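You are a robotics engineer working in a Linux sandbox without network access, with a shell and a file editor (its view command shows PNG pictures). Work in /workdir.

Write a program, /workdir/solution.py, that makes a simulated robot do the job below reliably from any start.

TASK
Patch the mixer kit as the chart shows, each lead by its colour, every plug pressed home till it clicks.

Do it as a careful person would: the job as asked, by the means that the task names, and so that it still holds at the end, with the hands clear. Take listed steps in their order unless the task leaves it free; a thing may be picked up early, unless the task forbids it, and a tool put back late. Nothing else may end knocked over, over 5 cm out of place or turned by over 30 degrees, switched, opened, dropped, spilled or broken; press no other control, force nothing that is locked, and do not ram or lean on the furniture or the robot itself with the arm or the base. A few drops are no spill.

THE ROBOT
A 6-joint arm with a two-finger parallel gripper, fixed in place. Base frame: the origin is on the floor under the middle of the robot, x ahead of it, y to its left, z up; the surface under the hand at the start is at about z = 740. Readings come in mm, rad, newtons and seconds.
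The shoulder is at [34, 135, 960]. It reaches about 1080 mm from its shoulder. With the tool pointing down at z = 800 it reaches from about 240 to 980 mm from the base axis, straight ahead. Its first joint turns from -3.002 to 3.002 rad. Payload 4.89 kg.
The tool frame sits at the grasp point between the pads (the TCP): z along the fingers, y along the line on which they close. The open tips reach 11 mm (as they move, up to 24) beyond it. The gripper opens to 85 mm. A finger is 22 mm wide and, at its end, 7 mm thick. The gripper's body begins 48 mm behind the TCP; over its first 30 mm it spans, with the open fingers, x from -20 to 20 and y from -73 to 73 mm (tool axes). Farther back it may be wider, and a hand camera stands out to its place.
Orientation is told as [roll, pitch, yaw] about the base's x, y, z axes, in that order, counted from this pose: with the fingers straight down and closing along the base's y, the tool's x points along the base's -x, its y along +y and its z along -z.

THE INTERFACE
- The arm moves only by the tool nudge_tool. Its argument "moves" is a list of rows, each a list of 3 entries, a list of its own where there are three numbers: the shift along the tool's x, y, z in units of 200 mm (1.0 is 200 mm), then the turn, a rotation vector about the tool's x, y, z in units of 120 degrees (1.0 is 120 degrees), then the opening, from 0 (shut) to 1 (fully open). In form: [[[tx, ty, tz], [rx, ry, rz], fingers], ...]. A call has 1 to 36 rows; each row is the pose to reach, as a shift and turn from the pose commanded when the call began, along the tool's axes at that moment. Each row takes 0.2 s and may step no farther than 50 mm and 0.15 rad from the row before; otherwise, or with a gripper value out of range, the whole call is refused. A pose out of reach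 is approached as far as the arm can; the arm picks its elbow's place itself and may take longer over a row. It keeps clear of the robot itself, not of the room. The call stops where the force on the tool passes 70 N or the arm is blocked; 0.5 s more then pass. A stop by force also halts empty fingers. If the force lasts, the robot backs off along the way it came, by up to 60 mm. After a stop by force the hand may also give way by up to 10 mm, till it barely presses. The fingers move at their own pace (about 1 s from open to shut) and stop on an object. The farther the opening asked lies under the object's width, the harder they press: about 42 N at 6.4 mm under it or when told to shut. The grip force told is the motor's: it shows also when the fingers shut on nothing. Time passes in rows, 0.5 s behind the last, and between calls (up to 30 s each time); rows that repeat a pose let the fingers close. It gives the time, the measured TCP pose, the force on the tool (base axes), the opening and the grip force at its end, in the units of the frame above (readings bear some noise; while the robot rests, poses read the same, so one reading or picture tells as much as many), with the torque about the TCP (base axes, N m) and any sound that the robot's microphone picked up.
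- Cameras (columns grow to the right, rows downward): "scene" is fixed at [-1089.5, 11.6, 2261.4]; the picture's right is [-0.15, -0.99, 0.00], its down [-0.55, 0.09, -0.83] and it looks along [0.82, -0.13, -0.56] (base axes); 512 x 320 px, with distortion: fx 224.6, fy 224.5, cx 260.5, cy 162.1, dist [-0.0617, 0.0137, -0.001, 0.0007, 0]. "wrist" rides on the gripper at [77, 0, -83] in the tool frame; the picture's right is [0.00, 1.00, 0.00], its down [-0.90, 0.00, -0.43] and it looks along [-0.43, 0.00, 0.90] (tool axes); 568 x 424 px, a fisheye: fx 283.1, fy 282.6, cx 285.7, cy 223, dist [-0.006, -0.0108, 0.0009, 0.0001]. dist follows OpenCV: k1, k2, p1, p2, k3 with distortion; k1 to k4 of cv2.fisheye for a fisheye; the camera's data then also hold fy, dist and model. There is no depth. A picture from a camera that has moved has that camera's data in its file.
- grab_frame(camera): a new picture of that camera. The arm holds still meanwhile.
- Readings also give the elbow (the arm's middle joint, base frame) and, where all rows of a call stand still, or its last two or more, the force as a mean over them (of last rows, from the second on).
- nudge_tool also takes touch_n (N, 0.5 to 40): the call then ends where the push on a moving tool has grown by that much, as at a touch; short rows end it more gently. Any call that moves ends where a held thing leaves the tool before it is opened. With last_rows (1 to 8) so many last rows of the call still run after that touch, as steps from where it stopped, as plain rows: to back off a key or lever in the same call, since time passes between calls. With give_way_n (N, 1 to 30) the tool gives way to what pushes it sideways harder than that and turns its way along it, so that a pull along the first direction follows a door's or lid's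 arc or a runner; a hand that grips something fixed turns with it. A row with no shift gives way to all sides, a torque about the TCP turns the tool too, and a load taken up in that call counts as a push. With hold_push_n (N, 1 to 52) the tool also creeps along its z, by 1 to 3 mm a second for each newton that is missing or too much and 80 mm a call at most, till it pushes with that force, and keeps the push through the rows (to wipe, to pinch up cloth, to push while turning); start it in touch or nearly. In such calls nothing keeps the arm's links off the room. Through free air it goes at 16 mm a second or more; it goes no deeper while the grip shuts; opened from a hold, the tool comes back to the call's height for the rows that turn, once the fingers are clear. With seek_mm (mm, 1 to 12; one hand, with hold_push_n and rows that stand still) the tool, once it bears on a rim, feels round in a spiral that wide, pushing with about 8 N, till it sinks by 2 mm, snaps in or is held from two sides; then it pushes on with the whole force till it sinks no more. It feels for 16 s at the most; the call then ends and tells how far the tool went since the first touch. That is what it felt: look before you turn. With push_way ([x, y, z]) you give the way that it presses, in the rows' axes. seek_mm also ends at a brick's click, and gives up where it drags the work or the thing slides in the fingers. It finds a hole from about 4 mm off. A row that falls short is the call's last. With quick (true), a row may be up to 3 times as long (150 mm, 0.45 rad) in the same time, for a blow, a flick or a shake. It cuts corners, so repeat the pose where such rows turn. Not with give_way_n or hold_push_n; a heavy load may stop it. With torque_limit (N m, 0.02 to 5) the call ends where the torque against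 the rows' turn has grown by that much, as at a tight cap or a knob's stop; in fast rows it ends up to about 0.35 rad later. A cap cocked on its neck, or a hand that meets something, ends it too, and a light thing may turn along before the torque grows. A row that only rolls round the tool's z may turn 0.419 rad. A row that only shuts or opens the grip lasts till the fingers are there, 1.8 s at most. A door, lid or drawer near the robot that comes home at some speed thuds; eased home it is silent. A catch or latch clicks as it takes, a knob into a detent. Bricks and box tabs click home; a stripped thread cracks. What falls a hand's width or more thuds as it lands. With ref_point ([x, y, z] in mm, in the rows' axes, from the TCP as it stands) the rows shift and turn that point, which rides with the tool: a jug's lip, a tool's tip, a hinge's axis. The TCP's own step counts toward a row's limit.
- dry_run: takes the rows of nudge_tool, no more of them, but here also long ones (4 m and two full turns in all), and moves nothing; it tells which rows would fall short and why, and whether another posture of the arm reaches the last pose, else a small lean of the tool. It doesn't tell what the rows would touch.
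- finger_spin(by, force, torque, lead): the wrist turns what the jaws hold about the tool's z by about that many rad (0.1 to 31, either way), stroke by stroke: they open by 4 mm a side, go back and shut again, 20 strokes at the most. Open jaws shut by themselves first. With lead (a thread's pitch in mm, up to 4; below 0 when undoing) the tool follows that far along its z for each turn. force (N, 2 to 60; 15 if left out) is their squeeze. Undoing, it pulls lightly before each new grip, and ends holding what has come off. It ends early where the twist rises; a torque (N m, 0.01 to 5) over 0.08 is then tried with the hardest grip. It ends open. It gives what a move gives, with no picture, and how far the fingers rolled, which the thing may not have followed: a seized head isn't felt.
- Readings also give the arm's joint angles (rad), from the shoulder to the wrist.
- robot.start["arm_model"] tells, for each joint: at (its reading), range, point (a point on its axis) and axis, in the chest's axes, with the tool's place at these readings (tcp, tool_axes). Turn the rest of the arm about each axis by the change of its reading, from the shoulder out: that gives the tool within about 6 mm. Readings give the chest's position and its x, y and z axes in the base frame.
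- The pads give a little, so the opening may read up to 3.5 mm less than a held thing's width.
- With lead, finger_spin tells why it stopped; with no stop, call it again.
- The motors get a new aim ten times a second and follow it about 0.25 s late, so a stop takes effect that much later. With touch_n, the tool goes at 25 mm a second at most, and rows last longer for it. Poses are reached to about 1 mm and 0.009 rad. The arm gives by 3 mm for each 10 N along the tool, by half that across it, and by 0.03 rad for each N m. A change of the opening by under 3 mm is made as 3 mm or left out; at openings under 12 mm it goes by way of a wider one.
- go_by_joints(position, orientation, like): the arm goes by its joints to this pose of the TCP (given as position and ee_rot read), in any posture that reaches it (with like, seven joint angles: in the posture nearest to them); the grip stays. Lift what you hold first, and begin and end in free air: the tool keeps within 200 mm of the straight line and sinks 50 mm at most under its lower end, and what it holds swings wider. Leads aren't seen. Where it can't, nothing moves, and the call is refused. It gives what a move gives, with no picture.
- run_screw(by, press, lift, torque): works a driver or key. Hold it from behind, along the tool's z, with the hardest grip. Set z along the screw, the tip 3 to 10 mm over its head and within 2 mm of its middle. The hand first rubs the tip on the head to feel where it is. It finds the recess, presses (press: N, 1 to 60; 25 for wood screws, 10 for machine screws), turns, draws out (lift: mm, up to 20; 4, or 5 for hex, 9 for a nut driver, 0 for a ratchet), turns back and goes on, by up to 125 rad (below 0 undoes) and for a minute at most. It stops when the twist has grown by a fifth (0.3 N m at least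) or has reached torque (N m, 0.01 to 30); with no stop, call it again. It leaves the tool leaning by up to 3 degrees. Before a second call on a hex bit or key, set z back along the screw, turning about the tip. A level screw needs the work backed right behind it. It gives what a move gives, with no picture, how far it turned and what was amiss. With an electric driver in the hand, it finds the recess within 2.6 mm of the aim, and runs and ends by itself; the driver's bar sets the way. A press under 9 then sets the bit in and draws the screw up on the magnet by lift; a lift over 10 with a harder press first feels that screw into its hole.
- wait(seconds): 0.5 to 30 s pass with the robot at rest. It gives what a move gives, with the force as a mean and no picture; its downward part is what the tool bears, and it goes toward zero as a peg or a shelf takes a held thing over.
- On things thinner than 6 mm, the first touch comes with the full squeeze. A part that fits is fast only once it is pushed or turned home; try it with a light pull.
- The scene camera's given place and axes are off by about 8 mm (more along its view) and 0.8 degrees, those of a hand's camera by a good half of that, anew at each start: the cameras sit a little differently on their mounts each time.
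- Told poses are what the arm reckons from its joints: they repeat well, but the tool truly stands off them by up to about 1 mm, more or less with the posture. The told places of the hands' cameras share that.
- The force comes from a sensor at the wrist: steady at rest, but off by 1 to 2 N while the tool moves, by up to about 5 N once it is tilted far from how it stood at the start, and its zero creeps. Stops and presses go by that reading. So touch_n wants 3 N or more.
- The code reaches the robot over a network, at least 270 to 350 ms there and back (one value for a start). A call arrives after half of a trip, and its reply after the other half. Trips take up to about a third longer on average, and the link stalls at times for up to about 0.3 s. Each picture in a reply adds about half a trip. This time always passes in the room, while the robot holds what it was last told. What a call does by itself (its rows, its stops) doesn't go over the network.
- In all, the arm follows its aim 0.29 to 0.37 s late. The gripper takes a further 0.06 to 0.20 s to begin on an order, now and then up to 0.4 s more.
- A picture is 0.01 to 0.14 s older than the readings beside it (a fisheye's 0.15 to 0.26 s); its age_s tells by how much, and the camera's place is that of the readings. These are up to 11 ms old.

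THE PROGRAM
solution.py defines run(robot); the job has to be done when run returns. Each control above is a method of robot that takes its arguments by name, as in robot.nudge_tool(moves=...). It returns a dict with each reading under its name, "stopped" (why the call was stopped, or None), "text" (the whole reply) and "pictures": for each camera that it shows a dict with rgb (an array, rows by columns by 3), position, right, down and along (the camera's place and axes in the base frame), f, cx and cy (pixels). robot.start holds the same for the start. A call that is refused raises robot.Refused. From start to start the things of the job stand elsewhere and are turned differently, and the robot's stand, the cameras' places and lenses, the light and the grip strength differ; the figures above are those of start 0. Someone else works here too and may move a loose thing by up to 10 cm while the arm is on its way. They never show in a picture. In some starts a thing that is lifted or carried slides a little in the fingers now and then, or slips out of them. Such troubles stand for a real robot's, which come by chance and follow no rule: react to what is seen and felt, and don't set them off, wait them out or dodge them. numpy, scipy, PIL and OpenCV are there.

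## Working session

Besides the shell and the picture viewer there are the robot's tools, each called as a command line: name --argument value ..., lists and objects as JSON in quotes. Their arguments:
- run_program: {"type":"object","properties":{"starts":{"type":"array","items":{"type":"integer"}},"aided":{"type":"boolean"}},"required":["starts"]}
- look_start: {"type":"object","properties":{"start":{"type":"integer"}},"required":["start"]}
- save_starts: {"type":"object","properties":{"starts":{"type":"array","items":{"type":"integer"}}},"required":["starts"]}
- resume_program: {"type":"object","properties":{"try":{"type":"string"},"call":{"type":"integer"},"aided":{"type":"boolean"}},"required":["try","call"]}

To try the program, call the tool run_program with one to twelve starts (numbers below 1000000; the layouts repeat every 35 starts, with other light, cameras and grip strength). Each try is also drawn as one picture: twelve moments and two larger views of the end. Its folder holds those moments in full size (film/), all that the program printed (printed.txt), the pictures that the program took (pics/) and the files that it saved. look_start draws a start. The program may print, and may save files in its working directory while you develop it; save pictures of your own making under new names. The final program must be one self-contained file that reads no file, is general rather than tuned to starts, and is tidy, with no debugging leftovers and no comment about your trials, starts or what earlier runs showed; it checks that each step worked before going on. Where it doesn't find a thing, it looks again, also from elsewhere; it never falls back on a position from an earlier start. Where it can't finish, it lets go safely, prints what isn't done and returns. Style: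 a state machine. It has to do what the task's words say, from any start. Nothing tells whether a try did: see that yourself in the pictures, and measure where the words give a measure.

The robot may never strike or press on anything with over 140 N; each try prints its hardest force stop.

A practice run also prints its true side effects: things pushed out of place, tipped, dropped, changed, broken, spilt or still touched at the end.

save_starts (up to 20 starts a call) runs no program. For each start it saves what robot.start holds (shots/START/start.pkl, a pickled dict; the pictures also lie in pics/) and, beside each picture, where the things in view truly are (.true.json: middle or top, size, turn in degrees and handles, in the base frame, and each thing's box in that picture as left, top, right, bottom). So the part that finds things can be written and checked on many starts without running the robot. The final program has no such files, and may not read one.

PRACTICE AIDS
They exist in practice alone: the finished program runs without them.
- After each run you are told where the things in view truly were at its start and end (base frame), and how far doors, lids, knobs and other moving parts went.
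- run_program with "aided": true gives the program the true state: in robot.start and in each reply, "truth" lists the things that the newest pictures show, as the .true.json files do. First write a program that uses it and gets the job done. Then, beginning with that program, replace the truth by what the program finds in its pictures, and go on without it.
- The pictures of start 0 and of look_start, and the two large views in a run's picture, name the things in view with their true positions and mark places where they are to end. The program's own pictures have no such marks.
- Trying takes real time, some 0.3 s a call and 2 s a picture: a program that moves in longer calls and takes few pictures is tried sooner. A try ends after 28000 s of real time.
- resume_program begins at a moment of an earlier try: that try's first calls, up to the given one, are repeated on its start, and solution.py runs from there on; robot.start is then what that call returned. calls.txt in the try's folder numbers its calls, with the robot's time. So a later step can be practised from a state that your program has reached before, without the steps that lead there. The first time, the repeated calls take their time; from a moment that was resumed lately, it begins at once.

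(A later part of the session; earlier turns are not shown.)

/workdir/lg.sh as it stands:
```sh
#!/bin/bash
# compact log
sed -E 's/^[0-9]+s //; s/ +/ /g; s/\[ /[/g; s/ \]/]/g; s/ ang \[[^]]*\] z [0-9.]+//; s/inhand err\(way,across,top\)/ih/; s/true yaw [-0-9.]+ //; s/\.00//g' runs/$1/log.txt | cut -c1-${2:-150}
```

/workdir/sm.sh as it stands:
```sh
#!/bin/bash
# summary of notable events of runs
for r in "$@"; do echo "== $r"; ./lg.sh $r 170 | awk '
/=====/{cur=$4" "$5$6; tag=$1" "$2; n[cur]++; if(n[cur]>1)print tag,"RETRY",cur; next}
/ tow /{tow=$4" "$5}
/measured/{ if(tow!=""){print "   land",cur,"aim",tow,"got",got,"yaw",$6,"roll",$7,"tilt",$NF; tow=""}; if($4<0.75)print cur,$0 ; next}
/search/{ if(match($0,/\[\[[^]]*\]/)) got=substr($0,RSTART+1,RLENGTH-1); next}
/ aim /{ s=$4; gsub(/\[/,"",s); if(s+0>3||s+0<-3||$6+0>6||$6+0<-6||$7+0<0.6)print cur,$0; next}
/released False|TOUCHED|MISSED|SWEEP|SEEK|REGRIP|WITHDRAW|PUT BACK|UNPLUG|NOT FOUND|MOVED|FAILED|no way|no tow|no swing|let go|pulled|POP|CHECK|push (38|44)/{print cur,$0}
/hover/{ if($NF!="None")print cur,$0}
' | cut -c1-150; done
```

```bash
cd /workdir && ./lg.sh 034_start32 190 | awk '/===== yellow/{c++} c>=1' | head -70
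```

```text
#37 c132 ===== yellow CAMERA B
#38 c135 search [-170. 110.] [] []
#39 c138 search [-330. 60.] [] []
#40 c141 search [160. 110.] [] []
#41 c144 search [-130. -110.] [] []
#42 c147 search [160. -120.] [] []
#43 c150 search [450. -110.] [] []
#43 c150 NOT FOUND | [-137. 191. 7.] t90 [-144. 235. 7.] t90
#43 c150 ===== yellow CAMERA B
#44 c153 search [-170. 110.] [[-143. 234.]] [50]
#45 c156 rolls [[0.97 0]]
#45 c156 measured 0.97 1 10.04 0.01 | err [-0.5 -0.3 -1.2] tilt 90
#45 c156 litter 0 None
#45 c156 ===== yellow CAMERA B
#46 c159 search [-170. 110.] [[-144. 234.] [-137. 191.]] [62 50]
#47 c162 rolls [[0.89 0]]
#47 c162 measured 0.89 1 9.53 0.01 | err [-0.9 0.1 -1.3] tilt 90
#47 c162 litter 0 None
#47 c162 ===== yellow CAMERA B
#48 c165 search [-170. 110.] [[-143. 234.] [-137. 191.]] [62 62]
#49 c168 rolls [[0.94 0]]
#49 c168 measured 0.94 1 12.45 -0.01 | err [-0.6 0.9 -2.5] tilt 90
#49 c168 litter 3 None
#49 c168 ===== yellow CAMERA B
#50 c171 search [-170. 110.] [[-137. 191.]] [62]
#51 c174 rolls [[0.91 0]]
#51 c174 measured 0.91 1 8.87 0.01 | err [-0.4 0.1 -1.7] tilt 90
#51 c174 litter 0 None
#51 c174 ===== red CAMERA A
#52 c177 search [-142.1 54.] [[-143. 54.] [-151. 97.]] [1.06 1.20]
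#54 c183 rolls [[1.01 0]]
#54 c183 measured 1.01 2 11.46 -0 | err [-0.3 0.3 -0.3] tilt 90
#54 c183 litter 0 1.06
#54 c183 grasp 55 30 False False
#55 c188 gripped 14.40 31.90 | err [-0.2 0.1 -0.4] tilt 90
#55 c190 tow [94.3 -290.1 7.] 167.68 54
#55 c191 hover -180 0 [0.7 -0.7 -3.1] stopped in row 8: the held thing left the tool; the commanded pose is now the measured one
#55 c191 let go 0 stopped in row 8: the held thing left the tool; the commanded pose is now the measured one
#55 c193 laid
#55 c193 ===== red CAMERA A
#56 c196 search [-145.9 47.] [[-146. 98.] [-137. 72.]] [1.20 1.10]
#58 c202 rolls [[1.01 0]]
#58 c202 measured 1.01 2 25.82 -0.02 | err [-0.7 0.2 -0.] tilt 90
#58 c202 litter 149 1.09
#58 c202 grasp 55 24 False False
#59 c207 gripped 14.40 32.10 | err [-0.5 0.2 -0.4] tilt 90
#59 c209 tow [-0. -290. 7.] 149.68 61
#59 c211 hover -180 14.40 [0.3 -1.2 -1.9] None
#61 c215 aim [0.3 0.3] 10.03 0.74 | ih [0.9 -0.3 0.7] tilt 10
#63 c219 aim [0.3 0.3] 10.03 0.73 | ih [0.1 -0.7 0.1] tilt 0
#63 c219 mouth True [0.2 0.1 0.5]
#63 c221 enter 4.05 [1.5 -0.5 -1.3]
#63 c222 push 14 9.79 [-0.5 0.] [1.1 -5.2 15.3] snap
#63 c223 follow 9.79 15.50
#63 c227 released True [0.4 -1.5 -3.3] None 234.53
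#63 c227 ===== red IN 2
#64 c230 search [0. -276.] [] []
#65 c233 search [-130. -110.] [[52. -175.] [149. -29.]] [1.59]
#67 c239 rolls [[1.01 0]]
#67 c239 measured 1.01 2 -108.65 -0.02 | err [-0.1 0.1 0.1] tilt 83
#67 c239 litter 0 1.59
#67 c239 grasp 60 30 False False
#68 c244 gripped 14.40 32.50 | err [0. -0.2 0.2] tilt 83
#68 c246 hover -180 14.40 [0.5 -1.1 -1.7] None
#70 c250 aim [-0.5 0.1] 1.78 0.76 | ih [-0.3 -0.1 -0.1] tilt 3
#70 c250 mouth True [0. 0.1 0.]
#70 c252 enter 2.92 [0.9 0.1 -1.5]
#70 c253 try 4.77
#70 c254 push 14 5.25 [-0.2 -0.] [-1.1 -4. 13.1] None
#70 c255 push 20 9.39 [-0.2 0.] [-0.4 -6.6 19.3] snap
```

```bash
cd /workdir && ./sm.sh 034_start24 034_start26 034_start27 034_start28 034_start29 034_start33 034_start34 | sed -E 's/stopped in row.*/stopped/' | grep -v "  land"
```

```text
== 034_start24
black PROGRAM #35 c145 aim [-3.6 0.] 3.55 0.80 | ih [-1.7 0.7 -2.] tilt 6
black PROGRAM #37 c149 aim [-3.7 0.1] 3.21 0.74 | ih [-1.5 0.6 -1.] tilt 3
== 034_start26
black ENCODER #25 c100 let go 20.10 None
#25 c102 RETRY black ENCODER
red CAMERAA #56 c250 aim [-0.3 -0.3] 25.04 0.59 | ih [1. 0.2 0.7] tilt 29
red CAMERAA #56 c251 WITHDRAW 14.10 [0.2 1.3 -1.6]
red CAMERAA #56 c251 PUT BACK True
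red CAMERAA #56 c255 let go 14.10 stopped
#56 c257 RETRY red CAMERAA
red CAMERAA #58 c263 no way
red CAMERAA #62 c279 aim [-0.3 -0.1] -6.47 0.74 | ih [1.4 -0.4 -1.5] tilt 7
red IN2 #66 c302 hover -180 0 [0.2 -0.2 0.6] stopped
#66 c304 RETRY red IN2
== 034_start27
black ENCODER #25 c102 let go 20 None
#25 c104 RETRY black ENCODER
yellow CAMERAB #41 c181 let go 14.30 stopped
#41 c183 RETRY yellow CAMERAB
yellow CAMERAB #45 c200 let go 2.90 stopped
#45 c202 RETRY yellow CAMERAB
yellow CAMERAB #47 c215 no way
yellow CAMERAB #49 c226 let go 14.30 stopped
#49 c228 RETRY yellow CAMERAB
yellow IN3 #60 c279 hover -180 0 [0.5 -1.1 1.1] stopped
#60 c281 RETRY yellow IN3
yellow IN3 #64 c294 TOUCHED [0.7 0.7 1.9] [1.6 -0.6 3.8]
yellow IN3 #66 c302 aim [0.2 0.1] 1.09 0.51 | ih [0.5 -0.5 0.8] tilt 4
blue CAMERAC #85 c399 aim [1.9 4.2] 31.46 0.80 | ih [0.2 -0.3 0.8] tilt 7
blue CAMERAC #85 c400 WITHDRAW 14.30 [-0.7 -1.2 -2.6]
blue CAMERAC #85 c400 PUT BACK True
blue CAMERAC #85 c404 let go 14.30 None
#85 c406 RETRY blue CAMERAC
blue CAMERAC #91 c431 SEEK 6.06 [-0.3 1.4 -6.1] None
blue IN1 #95 c450 NOT FOUND | [159. 0. 55.] t0 [167. -359. 1.] t75
blue IN1 #95 c450 UNPLUG CAMERA C
blue IN1 #95 c455 pulled 14.10 [0.2 -1.4 -2.7] None pop
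#97 c475 RETRY blue IN1
#101 c487 RETRY blue IN1
blue IN1 #104 c496 measured 0.39 2 -107.38 0.01 | err [120.3 -43.4 -46.2] tilt 1
#104 c496 RETRY blue IN1
blue IN1 #107 c505 measured 0.34 2 -113.14 0.01 | err [129.5 -32. -27.1] tilt 1
#107 c505 RETRY blue IN1
blue IN1 #107 c505 UNPLUG CAMERA C
blue IN1 #107 c510 pulled 14.10 [0.7 -0.3 -2.2] None pop
#109 c527 RETRY blue IN1
== 034_start28
green NETWORK #20 c76 let go 12.80 stopped
#20 c78 RETRY green NETWORK
black ENCODER #30 c123 let go 19.90 None
#30 c125 RETRY black ENCODER
== 034_start29
black ENCODER #28 c108 aim [-0.2 0.1] 5.04 0.59 | ih [2.1 -0.7 -0.4] tilt 11
red CAMERAA #54 c236 aim [-0.2 0.] 6.42 0.73 | ih [1.9 0.6 0.5] tilt 6
blue IN1 #72 c319 aim [0.1 0.4] 6.13 0.75 | ih [1.8 0.3 -0.2] tilt 7
== 034_start33
yellow CAMERAB #39 c173 let go 14.50 stopped
#39 c175 RETRY yellow CAMERAB
yellow IN3 #50 c223 hover -180 0 [0.5 -1. -0.1] stopped
#50 c225 RETRY yellow IN3
blue CAMERAC #73 c336 let go 3.60 None
#73 c338 RETRY blue CAMERAC
blue CAMERAC #79 c360 aim [-0.4 0.] 0.34 0.56 | ih [0.7 0.2 -0.7] tilt 1
blue CAMERAC #79 c362 SWEEP 1
blue CAMERAC #81 c371 SWEEP 2
== 034_start34
green NETWORK #21 c76 aim [0.4 0.2] 7.85 0.78 | ih [1. 0.1 0.1] tilt 8
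green NETWORK #23 c80 aim [0.2 0.4] 8.19 0.77 | ih [0.4 0.1 0.] tilt 1
black ENCODER #27 c106 let go 20 stopped
#27 c108 RETRY black ENCODER
yellow CAMERAB #43 c186 let go 14.50 stopped
#43 c188 RETRY yellow CAMERAB
blue CAMERAC #75 c343 aim [0.6 0.1] 0.34 0.58 | ih [0.6 0.4 -0.1] tilt 2
blue IN1 #81 c372 aim [-10.8 0.] 0 0.42 | ih [-9.2 0.5 -3.7] tilt 10
blue IN1 #83 c376 aim [-10.2 0.1] 4.98 0.54 | ih [-9.1 -0.1 -3.5] tilt 10
blue IN1 #83 c386 WITHDRAW 14.50 [-1.1 -0.3 0.]
blue IN1 #83 c386 PUT BACK True
blue IN1 #83 c389 let go 13.90 None
#83 c391 RETRY blue IN1
blue IN1 #89 c411 aim [3.1 -0.1] -0.40 0.56 | ih [2.9 0.4 -0.7] tilt 4
```

```bash
cd /workdir && cat src/45_grasps.py
```

```text
# ---------------------------------------------------------------- grasps

PAD_CORNER = np.array([-11.0, 0.0, 24.0])
PLUG_IN_TILTS = np.radians([60, 55, 50, 45])
MOVING_TILTS = np.radians([30, 15, 0, 45, -15])

CABLE_HOLDS = (64.0, 80.0)

# Where a lead's free plug is set down, seen from the socket of its first plug: degrees from u, and distance.
LANDINGS = ((-72, 305), (-90, 290), (-60, 320), (-108, 305), (-50, 330), (-120, 320), (-72, 250), (-100, 245))


class Grasp:
    """A hold on a lying plug from above, with the hand leaning back over the cable by tilt.

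    With a tilt near 60 degrees the nose stands out beyond the fingers, so that it can be plugged in.
    A turned hand has its camera on the cable's side."""

    def __init__(self, plug, tilt, play=8.0, aside=0.0, turned=False, back=None, roll=0.0, rise=0.0):
        self.plug, self.tilt, self.manner = plug, tilt, (play, aside, turned, back, roll, rise)
        self.by_cable = back is not None and back > BODY_LENGTH + BOOT_LENGTH
        self.breadth = CABLE if self.by_cable else plug.breadth
        self.gap = self.breadth + 2 * play
        across = turn(roll * plug.way) @ unit(cross(UP, plug.way))
        top = cross(plug.way, across)
        R = np.column_stack([math.cos(tilt) * plug.way + math.sin(tilt) * top, -across,
                             math.sin(tilt) * plug.way - math.cos(tilt) * top])
        back = 5 + 22 * math.cos(tilt) if back is None else back
        corner = PAD_CORNER * [math.copysign(1, tilt + 1e-6), 1, 1]
        p = plug.along(-back + (22 if tilt < 0 else 0)) - (plug.depth / 2 - 1.2 - rise) * top - R @ corner
        self.pose = (p + aside * across, R * [-1, -1, 1] if turned else R)
        self.axes = self.pose[1].T @ np.column_stack([plug.way, across, top])
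        self.face = self.pose[1].T @ (plug.face - p)

    def above(self, height):
        """The pose on the way in, at some height over the plug's upper side."""
        return self.pose[0] + height * self.pose[1] @ self.axes[:, 2], self.pose[1]

    def onto(self, plug):
        """The same grasp for a better measure of the plug."""
        return Grasp(plug, self.tilt, *self.manner)

    def taken_at(self, pose):
        """Note where the hand really closed; the fingers bring the plug to their middle."""
        self.face = pose[1].T @ (self.plug.face - pose[0]) * [1, 0, 1]

    def after(self, slip):
        """The hold once the plug has slipped by (slide, lift, pivot)."""
        grasp = copy.copy(self)
        grasp.face, grasp.axes = self.face + self.axes @ slipped(np.zeros(3), *slip), self.axes @ turn([0, -slip[2], 0])
        return grasp

    def tip(self, pose):
        return pose[0] + pose[1] @ (self.face + self.plug.shape["nose"] * self.axes[:, 0])

    def holding(self, face, way, top):
        """The tool's pose that puts the plug's face at a place, its nose along way and its upper side toward top."""
        R = np.column_stack([way, cross(top, way), top]) @ self.axes.T
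        return face - R @ self.face, R

    def over(self, mouth, side, height):
        """The tool's pose with the plug upright and its tip at a height over a socket's mouth."""
        return self.holding(mouth + (height + self.plug.shape["nose"]) * UP, -UP, heading(side))

    def showing(self, mouth, side, height):
        """Like over, but so that the camera sees the plug's tip against the light plate behind the hole."""
        (p, R), lean, half = self.over(mouth, side, height), heading(side), HOLES[self.plug.kind][not self.plug.on_edge] / 2
        sight = mouth + height * UP + half * lean - (p + R @ LENS_PLACE)
        behind = height * (sight @ lean) / sight[2] - half
        return p + (behind - half - 2.5) * lean, R


def backed_off(pose, distance):
    return pose[0] - distance * pose[1][:, 2], pose[1]


def raised(pose, height):
    return pose[0] + height * UP, pose[1]


def lifted(pose, level):
    return at_height(pose[0], max(pose[0][2], level)), pose[1]


def roomiest_grasp(room, plug, litter, tilt, turned=False, back=None):
    """The grasp with this tilt whose fingers keep best off the litter (spheres), and by how much; or (None, -inf)."""
    best = (None, -math.inf)
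    roll = float(np.clip(plug.cant, -0.35, 0.35)) if abs(plug.cant) > 0.2 else 0.0
    for play, aside in ((8, 0), (5, 0), (6, 3), (6, -3), (3, 0))[bool(roll):]:
        grasps = (Grasp(plug, tilt, play, aside, turned, back, roll, rise) for rise in ((1.5, 3.0) if roll else (0.0,)))
        grasp = next((g for g in grasps if all(room.clearance(g.above(up), g.gap) >= 0 for up in (0, 25, 70))), None)
        if grasp is None:
            continue
        free = min(gap_between(placed(hand_spheres(gap), grasp.pose), litter) for gap in (grasp.gap, grasp.gap - play))
        if free > best[1] + 1:
            best = (grasp, free)
        if free > 2:
            break
    return best


def plugging_side(room, grasp, socket, veer=0.0):
    """The best (cost, bearing) toward which the hand can lean as it plugs in, or None.

    A flat plug has to lie along its slot."""
    kit, plug = room.kit, grasp.plug
    if plug.kind == "bnc":
        sides = np.arange(12) * math.pi / 6
    else:
        sides = np.array([0, math.pi]) + (0 if plug.on_edge else math.pi / 2)
    costs = np.abs(wrap(sides - math.radians(LEANS[socket] + veer))) + 0.01 * np.cos(sides)
    for cost, side in sorted(zip(costs, kit.pose[3] + sides)):
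        poses = [grasp.over(kit.socket(socket), side, height) for height in (-plug.shape["nose"], 20, 60, 110)]
        if all(room.clearance(pose, round(grasp.gap)) > 0 for pose in poses):
            return cost, side
    return None


def plan_plugging(room, plug, litter, socket):
    """The best (cost, grasp) that takes a plug from where it lies into a socket, or None."""
    plans = []
    for tilt in PLUG_IN_TILTS:
        grasp, free = roomiest_grasp(room, plug, litter, tilt)
        side = plugging_side(room, grasp, socket) if free >= 0 else None
        if side is not None:
            plans.append((side[0] + 4 * (PLUG_IN_TILTS[0] - tilt) + 0.2 * max(0, 2 - free), grasp))
    return min(plans, key=lambda plan: plan[0], default=None)


def moving_grasps(room, plug, litter, failures):
    """The (cost, grasp), the best first, that can take a plug only to lay it elsewhere.

    They hold it by its body or by its cable; each failure shifts the choice to the next hold."""
    grasps = []
    for hold, back in enumerate((None,) + CABLE_HOLDS):
        for rank, (tilt, turned) in enumerate(itertools.product(MOVING_TILTS, (False, True))):
            grasp, free = roomiest_grasp(room, plug, litter, tilt, turned, back or 15 + 11 * math.cos(tilt))
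            if grasp is not None:
                slant = 0.05 * rank if back is None else abs(tilt)
                grasps.append(((hold - max(0, failures - 1)) % 3 + slant + 0.3 * max(0, 2 - free) + 3 * (free < 0), grasp))
        if grasps and min(cost for cost, _ in grasps) < 1:
            break
    return sorted(grasps, key=lambda item: item[0])


def landing_places(room, colour, socket, neighbours):
    """Places on the table in front of a socket for the other plug of its lead, nose outward, the best first."""
    kit, shape = room.kit, SHAPES[LEADS[colour]]
    places = []
    for rank, (degrees, distance) in enumerate(LANDINGS):
        out = kit.pose[3] + math.radians(degrees)
        face = at_height(kit.socket(socket), kit.table + shape["height"] / 2) + distance * heading(out)
        plug = Plug(colour, face, [out, 0, 0])
        crowd = min([np.linalg.norm(other.middle - plug.middle) for other in neighbours], default=math.inf)
        places.append((rank + max(0, 90 - crowd) / 15, plug))
    return [plug for _, plug in sorted(places, key=lambda place: place[0])]


def laying_places(room, plug, socket, neighbours):
    """Places in front of a socket for a plug whose lead is loose, the best first."""
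    kit = room.kit
    anchor = kit.local(kit.socket(socket))
    pointing = 0.0 if kit.local(plug.face)[0] < anchor[0] else math.pi
    places = []
    for u, v, swing in itertools.product((0, -50, 50, -100, 100), (-170, -130, -210), (0, 0.4, -0.4, math.pi)):
        laid = Plug(plug.colour, kit.world([anchor[0] + u, v, plug.depth / 2]), [kit.pose[3] + pointing + swing, 0, 0])
        crowd = min([np.linalg.norm(other.middle - laid.middle) for other in neighbours], default=math.inf)
        places.append((abs(u) / 100 + abs(v + 130) / 100 + abs(swing) + max(0, 70 - crowd) / 15, laid))
    return [laid for _, laid in sorted(places, key=lambda place: place[0])]


def plan_laying(room, grasps, neighbours, socket, tether):
    """The best (grasp, pose to let go at) that brings a plug to where it can be taken for plugging in, or None."""
    plug = grasps[0].plug
    if tether is None:
        places = laying_places(room, plug, socket, neighbours)
    else:
        places = [Plug(plug.colour, place.along(-50.0), place.angles)
                  for place in landing_places(room, plug.colour, tether, neighbours)]
    for laid in places:
        poses = ((grasp, grasp.holding(laid.face + 2 * UP, unit(laid.way - dip * UP), unit(UP + dip * laid.way)))
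                 for dip in (0.0, 0.3) for grasp in grasps)
        plan = next(((grasp, pose) for grasp, pose in poses
                     if all(room.clearance(raised(pose, up), round(grasp.gap)) > 0 for up in (3, 70))), None)
        if plan is not None and plan_plugging(room, laid, plug_litter(neighbours), socket) is not None:
            return plan
    return None
```

```bash
cd /workdir && cat src/10_base.py
```

```text
import collections
import copy
import functools
import itertools
import math
import re

import cv2
import numpy as np
from scipy import ndimage
from scipy.optimize import least_squares
from scipy.spatial.transform import Rotation

UP = np.array([0.0, 0.0, 1.0])

# ---------------------------------------------------------------- geometry


def unit(v):
    v = np.asarray(v, float)
    return v / np.linalg.norm(v)


def heading(angle):
    return np.array([math.cos(angle), math.sin(angle), 0.0])


def bearing(v):
    return math.atan2(v[1], v[0])


def wrap(angle):
    return (angle + math.pi) % (2 * math.pi) - math.pi


def cross(a, b):
    return np.array([a[1] * b[2] - a[2] * b[1], a[2] * b[0] - a[0] * b[2], a[0] * b[1] - a[1] * b[0]])


def turn(rotvec):
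    return cv2.Rodrigues(np.asarray(rotvec, float))[0]


def rotvec_of(R):
    return Rotation.from_matrix(R).as_rotvec()


def nearest_rotation(M):
    u, _, vt = np.linalg.svd(M)
    return u @ vt


def at_height(p, z):
    return np.array([p[0], p[1], z], float)


def count_near(point, places, reach=15.0):
    return sum(np.linalg.norm(point - place) < reach for place in places)


def tool_pose(reply):
    R = Rotation.from_euler("xyz", reply["ee_rot"]).as_matrix() @ np.diag([-1.0, 1.0, -1.0])
    return np.array(reply["position"], float), R


# ---------------------------------------------------------------- the arm's kinematics

SHOULDER = np.array([60.0, 0.0, 960.0])
UPPER_ARM, FOREARM, SIDE_OFFSET, WRIST_LINK, HAND_LENGTH = 425.0, 392.0, 134.0, 100.0, 242.0

# The range of each joint for working poses, and how far it may go beyond that in passing.
JOINT_RANGE = np.array([[-2.6, 2.6], [-1.2, 1.7], [0.28, 2.66], [-1.0, 4.5], [0.56, 2.56], [-3.01, 3.01]])
JOINT_SLACK = np.array([0.05, 0.05, 0.16, 0.05, 0.12, 0.025])


def arm_plane(p, z):
    """Turn of the first joint, the shoulder's axis and the second wrist axis for a TCP and a finger direction."""
    w = p - HAND_LENGTH * z - SHOULDER
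    q0 = bearing(w) - math.asin(min(1.0, SIDE_OFFSET / max(math.hypot(w[0], w[1]), 1.0)))
    side = heading(q0 + math.pi / 2)
    return q0, side, unit(cross(z, side))


def wrist_roll(p, R):
    link = arm_plane(p, R[:, 2])[2]
    return math.atan2(cross(R[:, 0], link) @ R[:, 2], -link @ R[:, 0])


def joints_for(p, R, passing=False):
    """The six joint angles with the elbow up, or None where the pose is out of easy reach."""
    z = R[:, 2]
    q0, side, link = arm_plane(p, z)
    out = heading(q0)
    w = p - HAND_LENGTH * z - WRIST_LINK * link - SHOULDER
    a, b = w @ out, w[2]
    c = (a * a + b * b - UPPER_ARM ** 2 - FOREARM ** 2) / (2 * UPPER_ARM * FOREARM)
    if abs(c) > 1 or a < 120:
        return None
    elbow = math.acos(c)
    lift = math.atan2(a, b) - math.atan2(FOREARM * math.sin(elbow), UPPER_ARM + FOREARM * c)
    q = np.array([q0, lift, elbow, lift + elbow - math.atan2(-link[2], link @ out),
                  math.acos(np.clip(z @ side, -1, 1)), wrist_roll(p, R)])
    slack = JOINT_SLACK * passing
    return q if np.all((q > JOINT_RANGE[:, 0] - slack) & (q < JOINT_RANGE[:, 1] + slack)) else None


def pose_of(joints):
    base, lift, elbow, pitch, swivel, roll = joints
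    out, side = heading(base), heading(base + math.pi / 2)
    upper, fore, link = [math.sin(a) * out + math.cos(a) * UP for a in (lift, lift + elbow, lift + elbow - pitch + math.pi / 2)]
    z = math.cos(swivel) * side + math.sin(swivel) * cross(side, link)
    x = -math.cos(roll) * link - math.sin(roll) * cross(z, link)
    p = SHOULDER + SIDE_OFFSET * side + UPPER_ARM * upper + FOREARM * fore + WRIST_LINK * link + HAND_LENGTH * z
    return p, np.column_stack([x, cross(z, x), z])


def between(start, end, pivot=np.zeros(3), step=40.0, angle=0.13):
    """Poses from start to end: the pivot (tool frame) goes straight, and the last joint stays in its range."""
    (p0, R0), (p1, R1) = start, end
    a, b = p0 + R0 @ pivot, p1 + R1 @ pivot
    roll0, roll1 = wrist_roll(p0, R0), wrist_roll(p1, R1)
    axis = cross(R0[:, 2], R1[:, 2])
    swing = axis / max(np.linalg.norm(axis), 1e-9) * math.atan2(np.linalg.norm(axis), R0[:, 2] @ R1[:, 2])
    twist = rotvec_of((turn(swing) @ R0).T @ R1)[2]
    if abs(twist - (roll1 - roll0)) > math.pi:
        twist -= math.copysign(2 * math.pi, twist)
    turned = math.hypot(np.linalg.norm(swing), twist)
    n = max(1, math.ceil(max((np.linalg.norm(b - a) + turned * np.linalg.norm(pivot)) / step, turned / angle)))
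    poses = []
    for t in np.arange(1, n + 1) / n:
        R = turn(swing * t) @ R0 @ turn(UP * twist * t)
        poses.append((a + (b - a) * t - R @ pivot, R))
    return poses


def by_joints(start, end):
    """Poses from start to end with the joints turning evenly, which keeps in reach where a straight line would not."""
    first, last = joints_for(*start, passing=True), joints_for(*end, passing=True)
    if first is None or last is None:
        return between(start, end)
    corners = [pose_of(joints) for joints in np.linspace(first, last, 60)]
    steps = [max(np.linalg.norm(b[0] - a[0]) / 40, np.linalg.norm(rotvec_of(a[1].T @ b[1])) / 0.13)
             for a, b in zip(corners, corners[1:])]
    gone = np.cumsum([0.0] + steps)
    shares = np.interp(np.linspace(0, gone[-1], math.ceil(gone[-1]) + 1)[1:], gone, np.linspace(0, 1, 60))
    return [pose_of(first + share * (last - first)) for share in shares]


def halfway(start, end):
    poses = between(start, end)
    return poses[(len(poses) - 1) // 2][1]


# ---------------------------------------------------------------- the hand's camera

LENS_PLACE = np.array([77.0, 0.0, -83.0])
LENS_AXES = nearest_rotation(np.array([[0, 1, 0], [-0.9023, 0, -0.4313], [-0.4313, 0, 0.9023]]).T)


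def viewing_pose(target, distance, lens_side, slant=0.0):
    """Tool pose that shows the target in the part of the picture that the fingers leave free.

    The camera stands on the lens_side (a bearing) of the hand and sees the target from a direction
    that leans by slant from the vertical, toward that side."""
    side = heading(lens_side)
    eye = target + distance * (math.cos(slant) * UP + math.sin(slant) * side)
    lean = slant + 0.24
    along = -math.cos(lean) * UP - math.sin(lean) * side
    down = math.sin(lean) * UP - math.cos(lean) * side
    R = np.column_stack([cross(down, along), down, along]) @ LENS_AXES.T
    return eye - R @ LENS_PLACE, R


class View:
    """A picture of the hand's camera with its geometry, from the tool's pose and the fingers' gap."""

    def __init__(self, picture, pose, gap, mount=np.zeros(6)):
        self.rgb = np.asarray(picture["rgb"])
        self.pose, self.gap = pose, gap
        self.told_place, self.told_axes = pose[0] + pose[1] @ LENS_PLACE, pose[1] @ LENS_AXES
        self.focal = np.array([picture["f"], picture["fy"]])
        self.centre = np.array([picture["cx"], picture["cy"]])
        self.dist = np.array(picture["dist"])
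        self.remount(mount)

    def remount(self, mount):
        """Apply the error of the camera's mount: a shift and a turn in the camera's own axes."""
        self.place = self.told_place + self.told_axes @ mount[:3]
        self.axes = self.told_axes @ turn(mount[3:])

    def _stretch(self, theta):
        t, k = theta * theta, self.dist
        return 1 + t * (k[0] + t * (k[1] + t * (k[2] + t * k[3])))

    def project(self, points):
        q = (np.asarray(points, float) - self.place) @ self.axes
        r = np.hypot(q[..., 0], q[..., 1]) + 1e-9
        theta = np.minimum(np.arctan2(r, q[..., 2]), 1.5)
        return q[..., :2] * (theta * self._stretch(theta) / r)[..., None] * self.focal + self.centre

    def rays(self, pixels):
        m = (np.asarray(pixels, float) - self.centre) / self.focal
        r = np.linalg.norm(m, axis=-1) + 1e-9
        theta = r
        for _ in range(5):
            theta = r / self._stretch(theta)
        return np.concatenate([m * (np.sin(theta) / r)[..., None], np.cos(theta)[..., None]], -1) @ self.axes.T

    def on_level(self, pixels, z):
        d = self.rays(pixels)
        return self.place + d * ((z - self.place[2]) / np.minimum(d[..., 2], -1e-3))[..., None]

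    def shows(self, points):
        """Whether points fall inside the lens's circle and clear of the hand."""
        uv = self.project(points)
        u, v = uv[..., 0], uv[..., 1]
        off = np.abs(u - self.centre[0])
        inside = (u > 2) & (u < self.rgb.shape[1] - 3) & (v > 2) & (np.linalg.norm(uv - self.centre, axis=-1) < 282)
        point, lens = [(q - self.pose[0]) @ self.pose[1] for q in (np.asarray(points), self.place)]
        share = np.clip((lens[0] + 14) / np.maximum(lens[0] - point[..., 0], 1.0), 0, 1)
        between_pads = (np.abs(lens[1] + share * (point[..., 1] - lens[1])) < self.gap / 2 - 1) & (v < 385)
        return inside & (between_pads | (v < np.where(off < 105, 240, 305)))

    def sample(self, points, image=None):
        """The picture's values at a 2-d array of points."""
        uv = self.project(points).astype(np.float32)
        image = self.rgb.astype(np.float32) if image is None else image
        return cv2.remap(image, uv[..., 0], uv[..., 1], cv2.INTER_LINEAR, borderMode=cv2.BORDER_REPLICATE)

    def balanced(self):
        """The picture in units of the table top's colour."""
        rgb = self.rgb.astype(np.float32)
        some = rgb[20:300:4, 80:490:4].reshape(-1, 3)
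        grey = some[np.ptp(some, axis=1) < 0.3 * some.max(axis=1)]
        grey = grey if len(grey) > 50 else some
        light = grey.sum(axis=1)
        return rgb / np.median(grey[light >= np.percentile(light, 60)], axis=0).astype(np.float32)


def grid(centre, right, down, half_width, half_height, pitch):
    """Points of a plane, laid out like the pixels of a picture."""
    a = np.arange(-round(half_width / pitch), round(half_width / pitch) + 1) * pitch
    b = np.arange(-round(half_height / pitch), round(half_height / pitch) + 1) * pitch
    return centre + a[None, :, None] * right + b[:, None, None] * down


def peak_of(score):
    """Height and sub-pixel (column, row) of the highest value."""
    row, col = np.unravel_index(np.argmax(score), score.shape)

    def vertex(line, i):
        if i in (0, len(line) - 1):
            return float(i)
        return i + 0.5 * (line[i - 1] - line[i + 1]) / min(line[i - 1] - 2 * line[i] + line[i + 1], -1e-9)

    return float(score[row, col]), np.array([vertex(score[row], col), vertex(score[:, col], row)])
```

```bash
cd /workdir && cat src/40_room.py src/50_hand.py
```

```text
# ---------------------------------------------------------------- keeping clear

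# Blocks of the kit: from u, to u, from v, to v, height.
BOXES = np.array([(-30, 30, -35, 35, 40), (50, 110, -35, 35, 40), (130, 190, -35, 35, 40), (211, 281, -35, 35, 40),
                  (302, 362, -35, 35, 40), (22, 310, 84, 160, 52)], float)
BLOCKS = np.vstack([BOXES, BOARD])
CANOPY = np.array([[-100.0, 460.0, -70.0, 200.0, 190.0]])
STAND_RADIUS, STAND_TOP = 235.0, 815.0
MAST = np.array([[-215.0, -65.0, 1365.0, 45.0]])
NO_SPHERES = np.zeros((0, 4))


@functools.lru_cache(maxsize=None)
def hand_spheres(gap):
    """Spheres (x, y, z, radius in the tool frame) that cover the hand, the wrist and the camera."""
    half = gap / 2
    tip = math.sqrt(57.15 ** 2 - (half - 5) ** 2) - 33.15
    finger = [(x, half + 3.25, tip - z, 3.25) for x in (-7.75, 0, 7.75) for z in (3.25, 10)]
    finger += [(x, half + 6, tip - z, 6) for x in (-6, 6) for z in (17, 26)]
    finger += [(x, y, z, 12) for x in (-8, 8) for y, z in ((half + 9, -24), (half + 21, -36), (51, -64))]
    spheres = [(x, side * y, z, r) for x, y, z, r in finger for side in (-1, 1)]
    spheres += [(*(41 * heading(k * math.pi / 4))[:2], -96, 16) for k in range(8)]
    spheres += [(0, -20, -68, 24), (0, 20, -68, 24), (0, 0, -140, 50), (0, 0, -190, 50), (0, 0, -HAND_LENGTH, 72)]
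    spheres += [(79, 0, -90, 24), (58, 0, -100, 18)]
    return np.array(spheres, float)


def arm_spheres(pose, joints):
    """Spheres (base frame) that cover the first wrist joint and the forearm, and those of the shoulder and upper arm."""
    p, R = pose
    q0, side, link = arm_plane(p, R[:, 2])
    wrist = p - HAND_LENGTH * R[:, 2] - WRIST_LINK * link
    end = wrist - SIDE_OFFSET * side
    upper = UPPER_ARM * (math.cos(joints[1]) * UP + math.sin(joints[1]) * heading(q0))
    outer = [wrist] + [end + t * (SHOULDER + upper - end) for t in (0, 0.25, 0.5)]
    inner = [SHOULDER, SHOULDER - 100 * UP] + [SHOULDER + SIDE_OFFSET * side + t * upper for t in np.linspace(0, 1, 6)]
    return [np.array([[*point, 72.0] for point in points]) for points in (outer, inner)]


def placed(spheres, pose):
    return np.column_stack([pose[0] + spheres[:, :3] @ pose[1].T, spheres[:, 3]])


def gap_between(a, b):
    """Smallest gap between two sets of spheres."""
    if len(a) == 0 or len(b) == 0:
        return math.inf
    return float(np.min(np.linalg.norm(a[:, None, :3] - b[None, :, :3], axis=2) - a[:, 3:] - b[:, 3]))


def plug_spheres(plug):
    radius = plug.shape["height"] / 2
    aside = plug.shape["width"] / 2 - radius
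    spheres = [(x, y, radius) for x in (-5, -11, -17, -23) for y in (-aside, aside)] + [(5, -aside, 4), (5, aside, 4), (-33, 0, 4)]
    return np.array([[*plug.world([x, y, 0.0]), r] for x, y, r in spheres])


def plug_litter(plugs):
    return np.vstack([NO_SPHERES] + [plug_spheres(plug) for plug in plugs])


def cable_litter(views, plug, table):
    """Small spheres wherever several views agree on a lead's colour near a plug, but for the plug and its own cable."""
    way, across = heading(plug.angles[0]), heading(plug.angles[0] + math.pi / 2)
    points = np.vstack([grid(at_height(plug.along(-40.0), table + z), way, across, 54, 30, 2.0) for z in (2, 6, 10, 14)])
    behind, aside = (plug.face - points) @ way, np.abs((points - plug.face) @ across)
    shown = np.array([view.shows(points) for view in views])
    litter = [NO_SPHERES]
    for colour in LEADS:
        alike = np.array([view.sample(points, likeness(view, colour)) > 0.5 for view in views])
        own = np.where(behind < 34, plug.breadth / 2 + 3, 5 + 0.15 * (behind - 34)) if colour in (plug.colour, "black") else 0
        filled = np.all(alike | ~shown, axis=0) & (shown.sum(axis=0) >= 2) & (aside >= own)
        litter.append(np.column_stack([points[filled], np.ones(filled.sum())]))
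    return np.vstack(litter)


class Room:
    """The things that the arm must not touch."""

    def __init__(self, kit):
        self.kit, self.chart = kit, None
        self.seated, self.seated_spheres = {}, NO_SPHERES

    def block_gaps(self, points, blocks=BLOCKS):
        q = self.kit.local(points)[:, None]
        out = np.stack([np.maximum(blocks[:, 0] - q[..., 0], q[..., 0] - blocks[:, 1]),
                        np.maximum(blocks[:, 2] - q[..., 1], q[..., 1] - blocks[:, 3]), q[..., 2] - blocks[:, 4]], -1)
        return np.min(np.linalg.norm(np.maximum(out, 0), axis=-1) + np.minimum(out.max(axis=-1), 0), axis=1)

    def chart_gaps(self, points):
        """Distance from the chart's wedge, or from all the room that it may take while it is not located."""
        chart, half = self.chart, CHART_SIZE[0] / 2
        if chart is None:
            chart, half = Chart(*self.kit.world([160, 185, 0])[:2], self.kit.pose[3], self.kit.table), half + 110
        q = points - chart.foot
        out = np.column_stack([np.abs(q @ chart.across) - half, q @ cross(chart.across, chart.slope),
                               q[:, 2] - CHART_SIZE[1] * math.cos(CHART_LEAN)])
        return np.maximum(out.max(axis=1), np.linalg.norm(np.maximum(out[:, [0, 2]], 0), axis=1) + np.minimum(
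            out[:, [0, 2]].max(axis=1), 0)) - 8

    def clearance(self, pose, gap, canopy=False, passing=False):
        """The arm's smallest gap to the kit, the chart and the table (mm); far below zero if out of reach."""
        joints = joints_for(*pose, passing)
        if joints is None:
            return -1000.0
        hand, (forearm, upper_arm) = placed(hand_spheres(gap), pose), arm_spheres(pose, joints)
        spheres = np.vstack([hand, forearm])
        points, radii = spheres[:, :3], spheres[:, 3]
        gaps = [points[:, 2] - self.kit.table + np.where(radii < 10, 2.0, 0), self.chart_gaps(points),
                self.block_gaps(points, np.vstack([BLOCKS, CANOPY]) if canopy else BLOCKS),
                np.maximum(np.hypot(points[:, 0], points[:, 1]) - STAND_RADIUS, points[:, 2] - STAND_TOP)]
        return min(float(np.min(gaps - radii)), gap_between(hand, upper_arm), gap_between(upper_arm, MAST),
                   gap_between(spheres, self.seated_spheres))

    def seat(self, socket, colour):
        self.seated[socket] = colour
        self._stand_columns()

    def unseat(self, socket):
        del self.seated[socket]
        self._stand_columns()

    def _stand_columns(self):
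        """Cover the seated plugs with spheres; the stiff start of the cable counts with the plug."""
        self.seated_spheres = np.array([[*(self.kit.socket(socket) + z * UP), r] for socket in self.seated
                                        for z, r in ((8, 10), (21, 10), (35, 6), (44, 4))]).reshape(-1, 4)

    def support(self, point):
        """Height of what is under a point."""
        u, v, _ = self.kit.local(point)
        under = (BLOCKS[:, 0] < u) & (u < BLOCKS[:, 1]) & (BLOCKS[:, 2] < v) & (v < BLOCKS[:, 3])
        return self.kit.table + BLOCKS[under, 4].max(initial=0.0)

    def in_sight(self, eye, points):
        lines = points[:, None] + np.linspace(0.04, 0.6, 20)[:, None] * (eye - points)[:, None]
        return self.block_gaps(lines.reshape(-1, 3), BOXES).min() > 0

    def mask(self, view, colour):
        """The pixels in which the kit, the chart or a seated plug could pass for a loose plug of a colour."""
        t = np.linspace(0, 1, 9)
        square = np.array([(a, b) for a in t for b in t if a in (0, 1) or b in (0, 1)])
        boxes = {"black": BOXES, "blue": BOXES[3:4]}.get(colour, [])
        solids = [self.kit.world([(u0 - 2 + a * (u1 - u0 + 4), v0 - 2 + b * (v1 - v0 + 14), z)
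                                  for a, b in square for z in (BOARD[4], top + 1)]) for u0, u1, v0, v1, top in boxes]
        for socket in (name for name, seated in self.seated.items() if seated == colour):
            solids.append(self.kit.socket(socket) + [13 * heading(a * 2 * math.pi) + z * UP for a in t for z in (0, 42)])
        if self.chart is not None:
            solids.append(self.chart.at((square[:, 0] - 0.5) * CHART_SIZE[0], square[:, 1] * CHART_SIZE[1]))
        mask = np.zeros(view.rgb.shape[:2], np.uint8)
        for points in solids:
            cv2.fillConvexPoly(mask, cv2.convexHull(np.round(view.project(points)).astype(np.int32)), 1)
        return mask > 0


# ---------------------------------------------------------------- moving the hand

FULL_GAP, LOOK_GAP = 85.0, 30.0
GIVE = np.array([0.15, 0.15, 0.4])


class Hand:
    """The robot's controls in terms of poses in the base frame."""

    def __init__(self, robot):
        self.robot = robot
        self.reply = robot.start
        self.gap = self.reply["finger_gap"]
        self.mount, self.tare = np.zeros(6), np.zeros(3)
        self.clicked = self.popped = False

    @property
    def pose(self):
        return tool_pose(self.reply)

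    @property
    def force(self):
        return np.array(self.reply["wrist_force"], float)

    @property
    def width(self):
        return self.reply["finger_gap"]

    def rows(self, poses):
        """The poses as rows from the present one; the turns run on past half a turn instead of flipping round."""
        (p0, R0), rows, last = self.pose, [], np.zeros(3)
        for p, R in poses:
            short = rotvec_of(R0.T @ R)
            long = short * (1 - 2 * math.pi / max(np.linalg.norm(short), 0.5))
            last = min(short, long, key=lambda rotvec: np.linalg.norm(rotvec - last))
            rows.append([(R0.T @ (p - p0) / 200).tolist(), (last / math.radians(120)).tolist(), min(1.0, self.gap / FULL_GAP)])
        return rows

    def can_follow(self, poses):
        """Whether the arm gets through the poses without meeting the robot's own body."""
        return "would fall short" not in self.robot.dry_run(moves=self.rows(poses[::-math.ceil(len(poses) / 36)][::-1]))

    def can_reach(self, pose):
        poses = between(self.pose, pose, step=120.0, angle=0.4)
        return not re.search(rf"^[^(]*\b{len(poses)}\b", self.robot.dry_run(moves=self.rows(poses)).get("would fall short", ""))

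    def follow(self, poses, gap=None, **options):
        """Run through the poses; False if the robot stopped on the way or fell short."""
        self.gap = self.gap if gap is None else gap
        for i in range(0, len(poses), 36):
            self.reply = self.robot.nudge_tool(moves=self.rows(poses[i:i + 36]), **options)
            heard = str(self.reply.get("heard"))
            self.clicked |= "snap" in heard or "click" in heard
            self.popped |= "pop" in heard
            if self.reply["stopped"] or np.linalg.norm(self.pose[0] - poses[i:i + 36][-1][0]) > 10:
                return False
        return True

    def go(self, *goals, gap=None, step=40.0, **options):
        poses = [self.pose]
        for goal in goals:
            poses += between(poses[-1], goal, step=step)
        return self.follow(poses[1:], gap, **options)

    def shift(self, by, **options):
        p, R = self.pose
        return self.go((p + by, R), **options)

    def grip(self, gap):
        self.follow([self.pose], gap)

    def press_down(self, force, shifts=np.zeros((8, 3)), **options):
        """Bear down with a force while the hand goes through some level shifts."""
        p, R = self.pose
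        self.follow([(p + shift, R) for shift in shifts], hold_push_n=force, push_way=(-R[2]).tolist(), **options)

    def ease(self):
        """Let the arm's springiness off, so that the tool stays where it is but no longer pushes."""
        for _ in range(3):
            if self.force[2] - self.tare[2] > 2.5:
                self.shift(GIVE * (self.force - self.tare))

    def look(self):
        return View(self.robot.grab_frame(camera="wrist")["pictures"]["wrist"], self.pose, self.width, self.mount)
```

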